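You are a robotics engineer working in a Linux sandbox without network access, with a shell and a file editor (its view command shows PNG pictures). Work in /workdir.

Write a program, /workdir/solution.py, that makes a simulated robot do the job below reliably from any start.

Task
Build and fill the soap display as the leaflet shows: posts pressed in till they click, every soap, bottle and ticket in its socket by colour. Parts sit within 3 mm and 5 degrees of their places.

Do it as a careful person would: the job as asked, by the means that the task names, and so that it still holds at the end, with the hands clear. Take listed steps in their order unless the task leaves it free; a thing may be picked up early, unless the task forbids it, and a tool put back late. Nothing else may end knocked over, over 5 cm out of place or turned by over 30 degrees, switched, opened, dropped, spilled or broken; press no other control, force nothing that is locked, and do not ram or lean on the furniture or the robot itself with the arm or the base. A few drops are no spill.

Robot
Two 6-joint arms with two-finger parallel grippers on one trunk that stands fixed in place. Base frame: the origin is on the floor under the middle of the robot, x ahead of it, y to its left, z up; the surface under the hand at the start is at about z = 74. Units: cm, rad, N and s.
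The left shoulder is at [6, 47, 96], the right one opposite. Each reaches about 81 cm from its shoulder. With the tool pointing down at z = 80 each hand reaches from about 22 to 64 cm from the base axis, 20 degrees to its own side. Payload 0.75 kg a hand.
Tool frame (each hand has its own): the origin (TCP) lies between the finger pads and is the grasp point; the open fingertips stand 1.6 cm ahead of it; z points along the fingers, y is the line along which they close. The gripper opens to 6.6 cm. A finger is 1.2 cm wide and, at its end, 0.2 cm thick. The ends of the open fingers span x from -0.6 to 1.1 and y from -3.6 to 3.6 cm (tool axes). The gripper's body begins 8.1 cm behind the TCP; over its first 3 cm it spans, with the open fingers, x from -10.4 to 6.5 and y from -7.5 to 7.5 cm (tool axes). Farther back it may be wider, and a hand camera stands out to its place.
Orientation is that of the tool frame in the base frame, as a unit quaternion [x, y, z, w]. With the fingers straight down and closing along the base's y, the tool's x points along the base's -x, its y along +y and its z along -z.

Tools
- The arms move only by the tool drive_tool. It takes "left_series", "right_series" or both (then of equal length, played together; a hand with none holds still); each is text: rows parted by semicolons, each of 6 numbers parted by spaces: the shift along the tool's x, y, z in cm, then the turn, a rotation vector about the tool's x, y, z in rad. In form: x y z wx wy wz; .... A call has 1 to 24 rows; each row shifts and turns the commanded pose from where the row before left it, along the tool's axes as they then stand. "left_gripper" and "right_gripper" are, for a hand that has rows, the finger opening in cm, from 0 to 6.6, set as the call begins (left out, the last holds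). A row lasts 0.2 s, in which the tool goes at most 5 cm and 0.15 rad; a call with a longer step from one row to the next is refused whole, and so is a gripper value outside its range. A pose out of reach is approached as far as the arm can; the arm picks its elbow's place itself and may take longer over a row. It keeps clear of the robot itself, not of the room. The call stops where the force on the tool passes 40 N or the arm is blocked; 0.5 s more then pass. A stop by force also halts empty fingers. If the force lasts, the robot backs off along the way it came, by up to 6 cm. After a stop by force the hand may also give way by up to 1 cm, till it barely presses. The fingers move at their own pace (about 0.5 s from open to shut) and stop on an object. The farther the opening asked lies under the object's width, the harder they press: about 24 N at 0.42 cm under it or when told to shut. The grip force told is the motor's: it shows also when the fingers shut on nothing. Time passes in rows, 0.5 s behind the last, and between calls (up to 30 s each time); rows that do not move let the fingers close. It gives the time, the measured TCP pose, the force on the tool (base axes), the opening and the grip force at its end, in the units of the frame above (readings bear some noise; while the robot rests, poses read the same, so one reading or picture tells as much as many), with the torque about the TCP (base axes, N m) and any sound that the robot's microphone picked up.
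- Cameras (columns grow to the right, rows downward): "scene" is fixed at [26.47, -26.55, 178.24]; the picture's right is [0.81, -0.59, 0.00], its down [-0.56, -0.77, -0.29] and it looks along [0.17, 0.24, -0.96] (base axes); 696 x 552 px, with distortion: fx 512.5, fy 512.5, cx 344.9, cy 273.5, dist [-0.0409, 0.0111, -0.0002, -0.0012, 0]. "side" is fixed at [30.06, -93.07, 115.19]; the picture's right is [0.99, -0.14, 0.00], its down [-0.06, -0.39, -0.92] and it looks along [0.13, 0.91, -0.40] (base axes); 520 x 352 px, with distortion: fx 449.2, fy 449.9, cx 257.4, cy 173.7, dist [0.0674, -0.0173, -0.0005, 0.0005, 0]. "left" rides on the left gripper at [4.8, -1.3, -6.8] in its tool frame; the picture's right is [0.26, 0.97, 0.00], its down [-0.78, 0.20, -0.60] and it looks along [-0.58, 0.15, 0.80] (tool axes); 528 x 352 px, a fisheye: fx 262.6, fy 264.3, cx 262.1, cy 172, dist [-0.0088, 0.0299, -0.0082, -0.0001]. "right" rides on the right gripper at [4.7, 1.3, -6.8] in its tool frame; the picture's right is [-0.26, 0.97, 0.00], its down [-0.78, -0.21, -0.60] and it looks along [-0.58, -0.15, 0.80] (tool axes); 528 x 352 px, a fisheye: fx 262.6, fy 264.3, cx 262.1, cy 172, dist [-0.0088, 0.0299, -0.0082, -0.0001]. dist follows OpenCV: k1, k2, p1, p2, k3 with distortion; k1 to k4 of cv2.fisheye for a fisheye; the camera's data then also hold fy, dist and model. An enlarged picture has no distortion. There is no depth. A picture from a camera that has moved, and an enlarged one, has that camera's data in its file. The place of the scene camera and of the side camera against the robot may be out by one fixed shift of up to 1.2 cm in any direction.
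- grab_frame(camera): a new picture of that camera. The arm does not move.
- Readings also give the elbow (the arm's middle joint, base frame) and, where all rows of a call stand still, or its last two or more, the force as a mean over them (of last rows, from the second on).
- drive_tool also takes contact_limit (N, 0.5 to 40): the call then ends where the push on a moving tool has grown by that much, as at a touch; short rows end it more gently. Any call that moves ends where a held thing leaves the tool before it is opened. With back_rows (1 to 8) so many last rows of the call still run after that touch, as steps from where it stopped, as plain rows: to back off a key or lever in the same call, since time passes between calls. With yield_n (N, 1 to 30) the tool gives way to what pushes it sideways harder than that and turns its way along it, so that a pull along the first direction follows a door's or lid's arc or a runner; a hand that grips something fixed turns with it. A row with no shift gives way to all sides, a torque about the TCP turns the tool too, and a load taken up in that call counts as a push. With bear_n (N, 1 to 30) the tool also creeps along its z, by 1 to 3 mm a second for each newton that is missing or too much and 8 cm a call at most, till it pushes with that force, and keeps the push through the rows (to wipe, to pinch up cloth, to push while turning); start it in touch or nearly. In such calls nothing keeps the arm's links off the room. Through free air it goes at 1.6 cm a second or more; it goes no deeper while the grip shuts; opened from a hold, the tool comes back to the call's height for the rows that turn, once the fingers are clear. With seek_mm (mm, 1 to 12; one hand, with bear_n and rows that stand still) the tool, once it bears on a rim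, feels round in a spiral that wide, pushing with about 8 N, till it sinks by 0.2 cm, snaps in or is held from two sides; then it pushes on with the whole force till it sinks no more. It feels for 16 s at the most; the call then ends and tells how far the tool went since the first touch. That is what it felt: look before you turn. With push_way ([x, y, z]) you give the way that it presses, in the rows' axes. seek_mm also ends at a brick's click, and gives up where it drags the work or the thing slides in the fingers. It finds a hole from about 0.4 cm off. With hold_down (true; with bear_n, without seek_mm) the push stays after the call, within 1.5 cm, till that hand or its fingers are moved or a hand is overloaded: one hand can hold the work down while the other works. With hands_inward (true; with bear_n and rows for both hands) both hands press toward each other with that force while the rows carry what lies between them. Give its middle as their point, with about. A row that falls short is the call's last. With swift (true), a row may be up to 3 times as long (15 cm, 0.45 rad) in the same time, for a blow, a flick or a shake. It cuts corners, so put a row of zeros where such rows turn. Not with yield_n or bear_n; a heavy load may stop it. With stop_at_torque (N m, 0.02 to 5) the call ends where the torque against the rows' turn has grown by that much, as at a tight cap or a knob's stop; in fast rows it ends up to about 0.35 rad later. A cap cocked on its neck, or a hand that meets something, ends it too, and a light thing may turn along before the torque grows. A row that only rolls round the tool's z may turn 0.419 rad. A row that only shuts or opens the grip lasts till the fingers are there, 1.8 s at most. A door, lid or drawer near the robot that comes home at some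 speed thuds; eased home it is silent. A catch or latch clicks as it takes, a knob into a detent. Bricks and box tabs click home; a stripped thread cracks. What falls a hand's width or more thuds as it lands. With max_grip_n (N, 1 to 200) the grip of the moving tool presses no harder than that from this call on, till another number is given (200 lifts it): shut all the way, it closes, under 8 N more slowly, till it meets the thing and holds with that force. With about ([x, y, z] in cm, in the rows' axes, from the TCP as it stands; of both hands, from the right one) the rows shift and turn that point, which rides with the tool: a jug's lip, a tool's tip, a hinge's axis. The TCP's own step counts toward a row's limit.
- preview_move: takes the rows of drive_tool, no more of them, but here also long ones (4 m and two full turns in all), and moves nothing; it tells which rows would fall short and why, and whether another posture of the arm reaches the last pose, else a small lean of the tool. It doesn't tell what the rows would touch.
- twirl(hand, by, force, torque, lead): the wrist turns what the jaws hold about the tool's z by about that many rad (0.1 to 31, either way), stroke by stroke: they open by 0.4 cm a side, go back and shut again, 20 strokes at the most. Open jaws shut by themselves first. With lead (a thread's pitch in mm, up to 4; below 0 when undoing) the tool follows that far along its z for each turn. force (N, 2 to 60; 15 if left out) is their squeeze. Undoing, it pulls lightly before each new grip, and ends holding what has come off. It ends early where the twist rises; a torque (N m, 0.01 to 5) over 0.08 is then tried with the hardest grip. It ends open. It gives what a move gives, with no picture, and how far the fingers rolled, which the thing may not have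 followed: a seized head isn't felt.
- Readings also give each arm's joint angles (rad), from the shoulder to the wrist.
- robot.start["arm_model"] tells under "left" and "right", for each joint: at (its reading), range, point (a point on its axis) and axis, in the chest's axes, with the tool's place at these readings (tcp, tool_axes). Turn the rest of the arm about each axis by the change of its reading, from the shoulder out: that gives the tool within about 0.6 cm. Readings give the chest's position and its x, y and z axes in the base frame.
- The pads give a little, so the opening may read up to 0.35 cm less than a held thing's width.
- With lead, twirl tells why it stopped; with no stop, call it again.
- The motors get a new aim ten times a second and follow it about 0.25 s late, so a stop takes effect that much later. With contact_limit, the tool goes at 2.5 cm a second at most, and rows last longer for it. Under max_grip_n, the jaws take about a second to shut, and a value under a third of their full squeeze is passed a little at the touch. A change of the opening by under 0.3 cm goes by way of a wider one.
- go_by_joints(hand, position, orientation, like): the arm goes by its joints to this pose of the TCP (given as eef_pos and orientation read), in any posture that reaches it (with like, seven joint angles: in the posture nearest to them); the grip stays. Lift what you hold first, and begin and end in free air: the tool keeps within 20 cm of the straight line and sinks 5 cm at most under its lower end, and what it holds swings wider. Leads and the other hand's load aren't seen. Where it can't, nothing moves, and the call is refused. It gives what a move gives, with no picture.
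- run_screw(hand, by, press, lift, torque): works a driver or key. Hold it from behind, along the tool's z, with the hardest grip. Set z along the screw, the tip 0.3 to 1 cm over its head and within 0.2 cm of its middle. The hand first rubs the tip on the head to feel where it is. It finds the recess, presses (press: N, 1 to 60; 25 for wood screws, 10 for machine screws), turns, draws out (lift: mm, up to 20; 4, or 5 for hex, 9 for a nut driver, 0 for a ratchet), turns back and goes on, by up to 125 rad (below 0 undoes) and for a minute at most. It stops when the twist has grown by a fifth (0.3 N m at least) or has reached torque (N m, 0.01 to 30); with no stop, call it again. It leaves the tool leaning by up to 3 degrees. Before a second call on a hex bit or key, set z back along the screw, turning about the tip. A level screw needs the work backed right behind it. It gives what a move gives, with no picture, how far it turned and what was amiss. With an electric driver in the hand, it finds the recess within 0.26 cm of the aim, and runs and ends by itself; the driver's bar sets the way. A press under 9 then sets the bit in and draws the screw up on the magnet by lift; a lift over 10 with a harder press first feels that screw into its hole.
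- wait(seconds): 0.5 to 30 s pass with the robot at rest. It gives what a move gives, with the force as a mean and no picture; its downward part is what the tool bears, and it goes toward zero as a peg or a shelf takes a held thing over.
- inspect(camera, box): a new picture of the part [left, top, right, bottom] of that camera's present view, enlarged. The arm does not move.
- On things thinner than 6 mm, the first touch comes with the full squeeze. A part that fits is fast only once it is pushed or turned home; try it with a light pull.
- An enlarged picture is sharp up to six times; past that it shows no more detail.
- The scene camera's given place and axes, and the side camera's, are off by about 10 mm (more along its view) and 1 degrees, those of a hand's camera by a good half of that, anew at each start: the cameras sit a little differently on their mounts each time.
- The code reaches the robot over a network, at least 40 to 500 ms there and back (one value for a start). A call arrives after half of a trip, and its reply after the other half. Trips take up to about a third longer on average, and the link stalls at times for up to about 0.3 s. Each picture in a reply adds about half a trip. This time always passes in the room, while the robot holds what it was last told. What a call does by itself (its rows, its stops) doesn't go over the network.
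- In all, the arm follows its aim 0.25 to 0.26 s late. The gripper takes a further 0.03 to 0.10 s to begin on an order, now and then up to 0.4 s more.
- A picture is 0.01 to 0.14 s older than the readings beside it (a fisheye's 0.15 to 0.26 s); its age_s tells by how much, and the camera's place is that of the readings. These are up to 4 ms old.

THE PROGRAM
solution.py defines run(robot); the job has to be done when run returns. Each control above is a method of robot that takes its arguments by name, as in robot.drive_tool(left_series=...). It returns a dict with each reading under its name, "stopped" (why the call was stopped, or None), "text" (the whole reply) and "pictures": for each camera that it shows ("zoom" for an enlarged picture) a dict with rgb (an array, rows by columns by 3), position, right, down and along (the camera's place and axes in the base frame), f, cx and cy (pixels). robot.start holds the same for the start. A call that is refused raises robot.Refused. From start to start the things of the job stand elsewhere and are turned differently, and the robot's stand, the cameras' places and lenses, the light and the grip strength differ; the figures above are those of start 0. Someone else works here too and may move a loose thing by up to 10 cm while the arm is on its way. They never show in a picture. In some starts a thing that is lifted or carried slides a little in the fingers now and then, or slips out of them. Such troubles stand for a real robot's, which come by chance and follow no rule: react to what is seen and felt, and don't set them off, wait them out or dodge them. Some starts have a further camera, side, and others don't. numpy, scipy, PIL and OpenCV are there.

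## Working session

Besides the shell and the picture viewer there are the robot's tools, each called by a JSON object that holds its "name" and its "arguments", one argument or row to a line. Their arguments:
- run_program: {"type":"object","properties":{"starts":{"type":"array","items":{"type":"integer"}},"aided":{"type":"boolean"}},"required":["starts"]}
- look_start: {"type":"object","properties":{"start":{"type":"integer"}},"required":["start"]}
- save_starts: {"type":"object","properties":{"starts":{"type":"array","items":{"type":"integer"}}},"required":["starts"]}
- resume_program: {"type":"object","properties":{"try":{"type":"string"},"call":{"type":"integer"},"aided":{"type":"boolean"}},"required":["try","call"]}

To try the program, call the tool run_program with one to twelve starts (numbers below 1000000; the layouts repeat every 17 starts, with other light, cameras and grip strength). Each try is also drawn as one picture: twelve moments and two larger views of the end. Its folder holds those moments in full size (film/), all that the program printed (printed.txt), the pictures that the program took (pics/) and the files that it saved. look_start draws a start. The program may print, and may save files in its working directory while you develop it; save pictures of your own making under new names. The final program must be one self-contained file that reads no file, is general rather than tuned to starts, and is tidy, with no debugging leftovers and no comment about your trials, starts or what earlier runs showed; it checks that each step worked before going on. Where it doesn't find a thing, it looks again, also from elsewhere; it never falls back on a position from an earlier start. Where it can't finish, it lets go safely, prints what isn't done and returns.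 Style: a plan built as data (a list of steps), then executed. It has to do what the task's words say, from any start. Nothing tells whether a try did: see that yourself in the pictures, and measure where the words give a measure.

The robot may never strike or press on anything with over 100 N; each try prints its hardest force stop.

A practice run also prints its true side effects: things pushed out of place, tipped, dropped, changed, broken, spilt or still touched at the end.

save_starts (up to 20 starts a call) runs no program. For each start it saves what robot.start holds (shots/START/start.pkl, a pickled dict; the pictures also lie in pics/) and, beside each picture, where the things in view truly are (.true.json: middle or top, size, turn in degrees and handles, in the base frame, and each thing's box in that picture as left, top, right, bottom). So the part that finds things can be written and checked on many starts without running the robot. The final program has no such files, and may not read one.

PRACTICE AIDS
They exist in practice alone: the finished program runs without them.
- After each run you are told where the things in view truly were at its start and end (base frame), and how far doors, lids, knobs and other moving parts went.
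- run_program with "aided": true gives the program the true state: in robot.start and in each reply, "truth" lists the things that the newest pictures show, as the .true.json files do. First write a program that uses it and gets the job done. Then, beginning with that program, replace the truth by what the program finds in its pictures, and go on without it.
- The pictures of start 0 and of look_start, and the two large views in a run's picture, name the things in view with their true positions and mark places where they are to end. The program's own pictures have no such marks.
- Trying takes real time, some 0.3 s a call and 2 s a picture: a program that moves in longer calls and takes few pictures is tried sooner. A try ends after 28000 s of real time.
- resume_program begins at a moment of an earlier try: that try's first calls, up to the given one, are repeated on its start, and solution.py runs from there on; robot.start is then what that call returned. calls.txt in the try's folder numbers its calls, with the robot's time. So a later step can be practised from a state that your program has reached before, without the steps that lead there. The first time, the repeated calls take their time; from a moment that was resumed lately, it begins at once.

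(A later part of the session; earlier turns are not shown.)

```bash
cd /workdir && dev/lg 015_start177 | cut -c1-170 | tail -n +151 | grep -v "saved" | head -190
```

```text
[355 579] measure [[.84, 59.], [.85, 170.], [.74, 101.]] base [0, 71, 32] [.031 -.133 -.002] sd [.07 .06 .04]
[355 579] gauge: pad at [.12 -.31 10.5] was [-. -.3 10.5] turn [.02 . .01] off [-.07 -.13 2.57 -. -.01 -.01] 1.48
[356 583] peck to .6 [-.2 .13 1.17 .01 -. .01] [-1. 1. 6.] 
[357 585] peck to .6 [.15 .08 1.26 .01 -.01 .01] [-4. -8. 7.] 
[358 587] peck to .6 [-.06 .09 .95 . . -.01] [1. 2. 3.] 
[359 589] peck to -1.3 [-.14 .28 .16 .02 . -.01] [-7. -7. 13.] SNAP
[359 589] SEATED white post pecks 3
[365 594] measure [[.49, 40.], [.91, 172.], [.7, 135.]] base [0, 69, 41] [.014 .03 .] sd [.07 .06 .04]
[365 594] verify [-.11 .07 .14 . . -.01]
[365 594] === carry teal header (0, 6.6, 19.3 right arm 4.346 pad [. . 5.7] dir [-.8 . -.6]
[371 605] sight teal header .516 32 [-.009 -.049 .]
[374 610] shut [.08 -.03 -.04] .48 .6
[380 617] measure [[.64, 23.], [.96, 103.]] base [28, 0] [.067 .007 .004] sd [.04 .07 .04]
[380 617] owners [[-.02, -.09, .06], [-.26, .37, -.05]] [[.87, 85.], [.84, 112.]]
[380 617] gauge: pad at [-.21 -.13 5.89] was [. . 5.7] turn [-. -.01 .01] off [.46 -.13 2.68 -.02 -.02 .] .48
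[381 620] peck to 1.6 [.12 .13 1.37 -. -.01 -.] [12. 12. 3.] 
[382 622] peck to -.6 [-.07 .15 -.21 . .01 -.] [8. 7. 4.] 
[382 622] SEATED teal header pecks 1
[387 627] measure [[.89, 56.], [.83, 111.]] base [74, 2] [-.041 -.023 -.003] sd [.04 .06 .04]
[387 627] owners [[-.08, .13, -.02], [-.05, .12, .02]] [[.8, 113.], [.73, 120.]]
[387 627] verify [-.35 .01 -.04 .01 -. -.]
[387 627] rehearsed [32.879 7.077] -82.694 0 [] 13.161 127.322
[387 627] rehearsed [37.793 6.262] -100.008 1 [] 16.435 20.714
[387 627] rehearsed [30.405 6.746] -94.151 1 [] 17.856 21.831
[387 627] rehearsed [38.781 2.555] -108.91 1 [] 18.379 21.733
[387 627] === slide left arm [-11.2 -6.2 -.3] [4.914 -.815 -.302]
[393 644] sight wood base .967 58 [-.081 .116 -.]
[396 649] shut [-. -.06 .01] 3.92 3.92
[397 651] behind [.81 -.22 .12 -.01 -.01 -.] [-10. 8. 2.] 3.92
[398 653] behind [.34 -.37 .15 -.02 -.02 .] [-14. 9. 7.] 3.92
[399 654] behind [.33 -.37 .17 -.03 -.03 .01] [-16. 12. 8.] 3.92
[404 658] slid: to plan [-.364 .68 .002] to felt [.132 .214 .009] [(0.953125, 61, (0.9779735682819384, 222]
[404 658] rehearsed [37.429 6.942] -99.896 0 [] 11.939 18.232
[404 658] === carry orange bottle (-8.1, 2.6, 6.1 left arm .0 pad [. . 4.4] dir [-.3 .8 -.5]
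[412 676] sight orange bottle .789 30 [-.026 -.005 .1]
[416 683] shut [-.1 -.04 -.16] 3.08 3.2
[418 687] refused swing [-.538 .178 1.647 .49 1.89 -1.008] [1.198 .211 2.024 -1.231 1.114 2.099]
[425 701] measure [[.28, 7.], [.21, 4.], [.48, 20.]] base [0, 3, 17] [-.035 -.166 .] sd [.07 .05 .04]
[425 701] owners [[-.04, .13, -.01]] [[.95, 174.]]
[425 701] gauge: pad at [-.11 -.05 4.8] was [. -. 4.4] turn [.01 . -.01] off [.16 .13 2.39 . -.02 .] 3.04
[426 704] peck to .6 [-.05 .08 .82 . -. .] [2. -2. 3.] 
[427 706] peck to -.6 [-.03 .09 -.25 . -.01 -.] [. -1. 4.] 
[427 706] SEATED orange bottle pecks 1
[433 711] measure [[.83, 25.], [.47, 9.], [.81, 38.]] base [0, 6, 41] [.066 -.005 -.] sd [.05 .05 .03]
[433 711] owners [[-.06, .09, -.01]] [[.96, 269.]]
[433 711] verify [-.03 -.13 -.04 -.01 -.01 -.]
[433 711] === carry white bottle (-2.7, 2.6, 6.1 left arm .0 pad [. . 4.4] dir [-.3 .8 -.5]
[440 726] sight white bottle .879 29 [-.037 .109 -.069]
[443 731] shut [-.1 -.01 -.14] 3.04 3.2
[445 735] refused swing [-.466 .176 1.959 -1.977 -1.049 -.024] [1.303 -.102 1.825 -1.562 1.304 1.698]
[452 747] measure [[.54, 13.], [.32, 6.], [.77, 33.]] base [4, 3, 21] [-.046 .012 -.001] sd [.05 .05 .03]
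[452 747] owners [[-.04, .11, -.01]] [[.96, 202.]]
[452 747] gauge: pad at [-.1 -.13 4.76] was [. -. 4.4] turn [.01 .01 -.01] off [.37 .22 2.46 -. -.02 -.] 3.04
[453 750] peck to .6 [-.12 .05 .43 . . .] [-1. 2. 2.] 
[454 752] peck to -.6 [.16 .19 -.23 .01 -. -.01] [-2. 1. 6.] 
[454 752] SEATED white bottle pecks 1
[460 757] measure [[.87, 26.], [.68, 13.], [.77, 36.]] base [22, 20, 53] [.023 .083 .001] sd [.05 .05 .03]
[460 757] owners [[.01, -.01, -.0]] [[.87, 260.]]
[460 757] verify [.1 .03 -.03 -.01 -.01 .]
[460 757] === carry white bottle (2.7, 2.6, 6.1 left arm .335 pad [-. . 4.4] dir [-.3 .7 -.6]
[466 768] sight white bottle .857 30 [-.562 .215 .041]
[469 773] shut [.09 .01 .] 3.04 3.2
[470 775] refused swing [.102 .322 2.367 -.664 -.473 .376] [.968 -.338 1.866 -.581 1.271 .425]
[477 787] measure [[.5, 13.], [.82, 18.]] base [27, 12] [-.023 .087 .002] sd [.05 .05 .06]
[477 787] owners [[-.01, -.04, .0]] [[.81, 130.]]
[477 787] gauge: pad at [-.03 -.27 5.09] was [-. . 4.4] turn [-.01 . .01] off [-.02 .35 2.02 -. .01 -.] 3.04
[478 790] peck to .6 [-.13 .13 .51 . . .] [2. -1. 2.] 
[479 792] peck to -.6 [-.01 .42 .37 .02 . -.01] [1. -2. 8.] 
[479 792] SEATED white bottle pecks 1
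[485 797] measure [[.12, 4.], [.09, 2.], [., .]] base [49, 21, 31] [-.027 -.028 .] sd [.1 .09 .2]
[485 797] owners [[.03, -.04, .0]] [[.84, 245.]]
[485 797] verify [.09 -.01 -. -.01 . .]
[485 797] === carry orange bottle (8.1, 2.6, 6.1 left arm 1.169 pad [. -. 5.4] dir [-.2 .6 -.8]
[491 807] sight orange bottle .422 19 [-.016 .062 .045]
[494 812] shut [.05 .07 .06] 3.08 3.2
[501 820] measure [[.61, 25.], [., .]] base [110, 20] [.067 .059 -.002] sd [.07 .1 .05]
[501 820] owners [[.0, -.05, -.02]] [[.69, 106.]]
[501 820] gauge: pad at [-.03 -.3 5.5] was [. -. 5.4] turn [-.03 .07 -.02] off [.01 .58 2.62 .07 -. .01] 3.04
[502 824] peck to .6 [.16 -.06 .97 .01 -.01 -.] [-. -. 6.] 
[503 825] peck to -.6 [.22 .37 .94 .02 -. -.01] [-3. 5. 13.] 
[504 827] peck to .6 [-.12 -.01 .91 .01 .01 .01] [3. -9. 7.] 
[505 829] peck to -.6 [-.04 .31 .89 .03 -. .] [-3. 6. 12.] 
[506 831] peck to .6 [-.2 -.2 .93 .01 . .] [2. -6. 6.] 
[507 832] peck to -.6 [.04 .3 .89 .03 -.01 -.01] [3. -7. 13.] 
[510 834] measure [[.68, 21.], [.27, 6.]] base [125, 31] [-.011 -.044 .] sd [.06 .06 .04]
[510 834] owners [[.08, -.07, -.01]] [[.72, 112.]]
[510 834] gauge: pad at [-.09 -.07 5.48] was [-.03 -.3 5.5] turn [.02 -.16 .02] off [.36 -1.42 2.53 -.17 -.02 .] 3.08
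[511 838] peck to .6 [-.03 -.48 1.07 .01 . .] [-3. 4. 7.] 
[512 839] peck to -.6 [.08 -.06 1.01 .03 -.01 .] [. -. 13.] 
[513 841] peck to .6 [-.05 -.34 1. .01 -. .] [1. -3. 5.] 
[514 843] peck to -.6 [.07 -.04 .98 .03 -.01 -.] [-. 1. 13.] 
[515 845] peck to .6 [-.19 -.45 .99 . . .] [-3. 6. 6.] 
[516 846] peck to -.6 [.03 -.05 .97 .02 -.01 .] [-1. -. 12.] 
[519 848] measure [[.64, 18.], [.36, 8.]] base [104, 31] [-.015 .024 .] sd [.05 .15 .04]
[519 848] owners [[.09, -.09, -.01]] [[.77, 114.]]
[519 848] gauge: pad at [-.04 -.07 5.47] was [-.09 -.07 5.48] turn [.01 -.08 .01] off [.08 -.75 2.17 -.08 -. -.] 3.08
[520 851] peck to .6 [-.18 -.3 1.07 .01 . .01] [. -1. 5.] 
[521 853] peck to -.6 [-.07 -.12 -.12 .01 -. .] [1. -2. 5.] 
[521 853] SEATED orange bottle pecks 7
[527 858] measure [[.91, 39.], [.3, 7.], [.68, 28.]] base [104, 63, 75] [.024 -.068 .] sd [.05 .05 .03]
[527 858] owners [[-.06, -.04, .02]] [[.83, 266.]]
[527 858] verify [.01 -.03 -.05 -. -.01 .]
[527 858] === carry pink soap (-11.2, -2.9, -1.2 left arm .766 pad [. -.5 4.4] dir [. .6 -.8]
[532 866] sight pink soap .988 83 [-.061 .02 .011]
[535 872] shut [.02 .02 -.1] 3.92 4.0
[542 879] measure [[.85, 45.], [., .], [.95, 54.]] base [68, 14, 56] [.015 .049 -.001] sd [.07 .07 .03]
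[542 879] gauge: pad at [-.06 -.56 4.4] was [. -.45 4.4] turn [.01 . .01] off [.28 .19 2.82 . -.01 -.02] 3.92
[543 883] peck to .6 [-.02 -.02 .62 -. -. -.01] [. -. 4.] 
[544 884] peck to -.6 [-.05 .22 .1 .01 . -.] [-7. 7. 18.] 
[544 884] SEATED pink soap pecks 1
[550 889] measure [[.97, 65.], [., .], [.93, 62.]] base [113, 12, 79] [-.024 -.031 .001] sd [.07 .07 .03]
[550 889] verify [.01 .09 .05 . . -.01]
[550 889] === carry yellow soap (-5.6, -2.9, -1.2 left arm 2.156 pad [. -.5 5.5] dir [. .6 -.8]
[556 903] sight yellow soap .988 83 [.01 .036 .003]
[559 908] shut [-.13 .11 .01] 3.92 4.0
[561 913] refused swing [1.057 -.468 2.409 2.135 -1.129 .846] [1.018 -.043 2.214 -.422 -.179 .39]
[563 922] refused swing [1.015 -.043 2.222 -.442 -.182 .408] [1.039 .305 2.096 -1.154 .562 1.833]
[568 929] measure [[.99, 72.], [.81, 48.], [.98, 55.]] base [90, 85, 60] [-.03 -.012 .] sd [.06 .06 .02]
[568 929] gauge: pad at [-.11 -.58 5.44] was [. -.45 5.5] turn [-. -. .] off [-.05 .07 2.78 -. . .] 3.92
[569 932] peck to .6 [.05 .03 .69 . -. -.] [-. -. 4.] 
[570 934] peck to -.6 [.06 .18 .01 .01 -. -.] [-6. 5. 14.] 
[570 934] SEATED yellow soap pecks 1
[576 939] measure [[.99, 66.], [.75, 50.], [.91, 61.]] base [135, 114, 89] [-.018 -.008 .] sd [.06 .06 .02]
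[576 939] verify [.07 .04 .01 -.01 -. -.]
[576 939] === carry green soap (0.0, -2.9, -1.2 left arm 1.866 pad [. -.4 5.5] dir [. .3 -.9]
[580 948] sight green soap .988 83 [.051 -.062 .003]
[583 953] shut [.05 .05 -.12] 3.92 4.0
[590 964] measure [[.93, 69.], [.74, 37.]] base [129, 121] [.019 -.009 .001] sd [.06 .06 .02]
[590 964] gauge: pad at [-.14 -.32 5.51] was [. -.45 5.5] turn [. -.01 .] off [.12 -.18 2.86 . -.01 -.01] 3.92
[591 967] peck to .6 [.01 -.02 .42 . -. -.] [-. 1. 2.] 
[592 968] peck to -.6 [.01 .12 .06 .01 -. .] [-3. 2. 12.] 
[592 968] SEATED green soap pecks 1
[597 973] measure [[.99, 66.], [.88, 59.]] base [144, 134] [-.012 .005 -.] sd [.06 .06 .02]
[597 973] verify [.05 .1 .02 . -. -.]
[597 973] === carry blue soap (5.6, -2.9, -1.2 left arm 3.081 pad [. -.5 5.5] dir [. .5 -.9]
[603 983] sight blue soap .988 83 [-.055 -.016 .005]
[608 992] shut [.07 .04 -.21] 3.92 4.0
[609 994] no route left arm 2.5 [.342 .913 .94 .351 .863 -.67] [1.155 .531 1.607 -.602 .799 1.366]
[615 1004] measure [[.96, 72.], [.93, 54.]] base [113, 115] [.014 .086 .] sd [.06 .06 .02]
[615 1004] gauge: pad at [-.07 -.4 6.01] was [. -.45 5.5] turn [-. .05 -.] off [.1 -.34 2.3 -.04 -.01 .] 3.92
[616 1007] peck to .6 [-.06 . .57 -. . -.] [. -1. 4.] 
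[617 1009] peck to -.6 [. .14 .06 .01 . -.] [-2. 3. 10.] 
[617 1009] SEATED blue soap pecks 1
[623 1014] measure [[.99, 66.], [.99, 66.], [.78, 47.]] base [161, 134, 88] [-.011 -.053 -.001] sd [.06 .06 .02]
[623 1014] verify [.03 .04 .04 -. -. -.]
[623 1014] === carry purple soap (11.2, -2.9, -1.2 left arm 1.85 pad [. -.5 5.5] dir [. .5 -.9]
[629 1024] sight purple soap .988 83 [.049 -.032 .004]
[635 1034] shut [.16 .01 -.01] 3.92 4.0
[642 1046] measure [[.97, 63.], [.78, 65.]] base [98, 61] [-.006 .131 .002] sd [.06 .06 .02]
[642 1046] gauge: pad at [-.02 -.46 5.39] was [. -.45 5.5] turn [. -. .] off [.17 .1 2.79 . -. -.01] 3.92
[643 1049] peck to .6 [.01 .02 .6 . -. -.01] [. -2. 2.] 
[644 1050] peck to -.6 [.06 .13 .06 .01 -. -.01] [-3. 3. 10.] 
[644 1050] SEATED purple soap pecks 1
[649 1055] measure [[.99, 66.], [.82, 64.]] base [167, 48] [.026 -.054 -.001] sd [.06 .06 .02]
[649 1055] verify [.08 .08 .03 -. -. -.01]
[649 1055] === carry pink ticket (-11.2, -6.7, -1.2 left arm 1.231 pad [. . 2.6] dir [. .2 -1.]
[654 1064] sight pink ticket .921 58 [-. .007 .01]
[657 1069] shut [.16 -.07 -.01] 3.2 3.3
[663 1075] measure [[.95, 63.], [.08, 1.]] base [100, 0] [.056 -.037 -.001] sd [.08 .07 .07]
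[663 1075] gauge: pad at [.01 -.14 2.82] was [. . 2.6] turn [-. .01 .] off [.03 -.05 2.67 .01 -. -.01] 3.2
[664 1078] peck to .6 [-.09 -.06 .58 -. . -.] [-. -. 4.] 
[665 1080] peck to -.6 [-.05 -.03 -.25 -. . -.] [-2. 2. 10.] 
[665 1080] SEATED pink ticket pecks 1
[670 1085] measure [[.5, 30.], [., .]] base [129, 6] [-.008 -.011 -.] sd [.1 .1 .13]
[670 1085] verify [-.03 -.28 -.33 -.07 .04 -.03]
[670 1085] === carry yellow ticket (-5.6, -6.7, -1.2 left arm .554 pad [. . 2.6] dir [. .2 -1.]
[676 1095] sight yellow ticket .635 40 [-.058 .038 .017]
[679 1100] shut [.02 -.09 -.14] 3.2 3.3
[686 1109] measure [[.97, 59.], [.39, 20.]] base [80, 54] [-.01 -.077 -.001] sd [.06 .06 .03]
[686 1109] gauge: pad at [.02 .03 2.65] was [. . 2.6] turn [-.01 -.01 -.02] off [.03 .01 2.67 -.01 -.01 .02] 3.2
[687 1112] peck to .6 [-.02 .34 1.23 .01 -. -.] [-4. 7. 17.] 
[688 1114] peck to .6 [-.11 -.01 1.08 .01 . -.] [1. -. 4.] 
[689 1116] peck to -.6 [-.1 .04 .04 .01 . .] [-3. 4. 15.] 
[689 1116] SEATED yellow ticket pecks 2
[694 1121] measure [[.79, 48.], [.46, 33.]] base [123, 60] [-.045 .034 -.] sd [.07 .07 .04]
[694 1121] verify [.01 .04 .02 . -. -.01]
[694 1121] === carry green ticket (0.0, -6.7, -1.2 left arm 1.109 pad [. . 2.6] dir [. .2 -1.]
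[699 1130] sight green ticket .683 43 [-.032 .069 .006]
[702 1135] shut [.02 -.05 -.03] 3.2 3.3
[709 1144] measure [[.27, 17.], [.31, 16.]] base [78, 56] [.058 -.087 -.] sd [.07 .16 .1]
[709 1144] Traceback (most recent call last:
 File "solution.py", line 1894, in run
 w=Job(Rec(robot;w.park(;w.bench.survey(;w.calibrate(;save(w,'cal';w.build(;w.park(;log('DONE'
 ~~~~~~~^^
 File "solution.py", line 1812, in build
 self.carry(move
 ~~~~~~~~~~^^^^^^
 File "solution.py", line 1745, in carry
 self.seat(move
 ~~~~~~~~~^^^^^^
```

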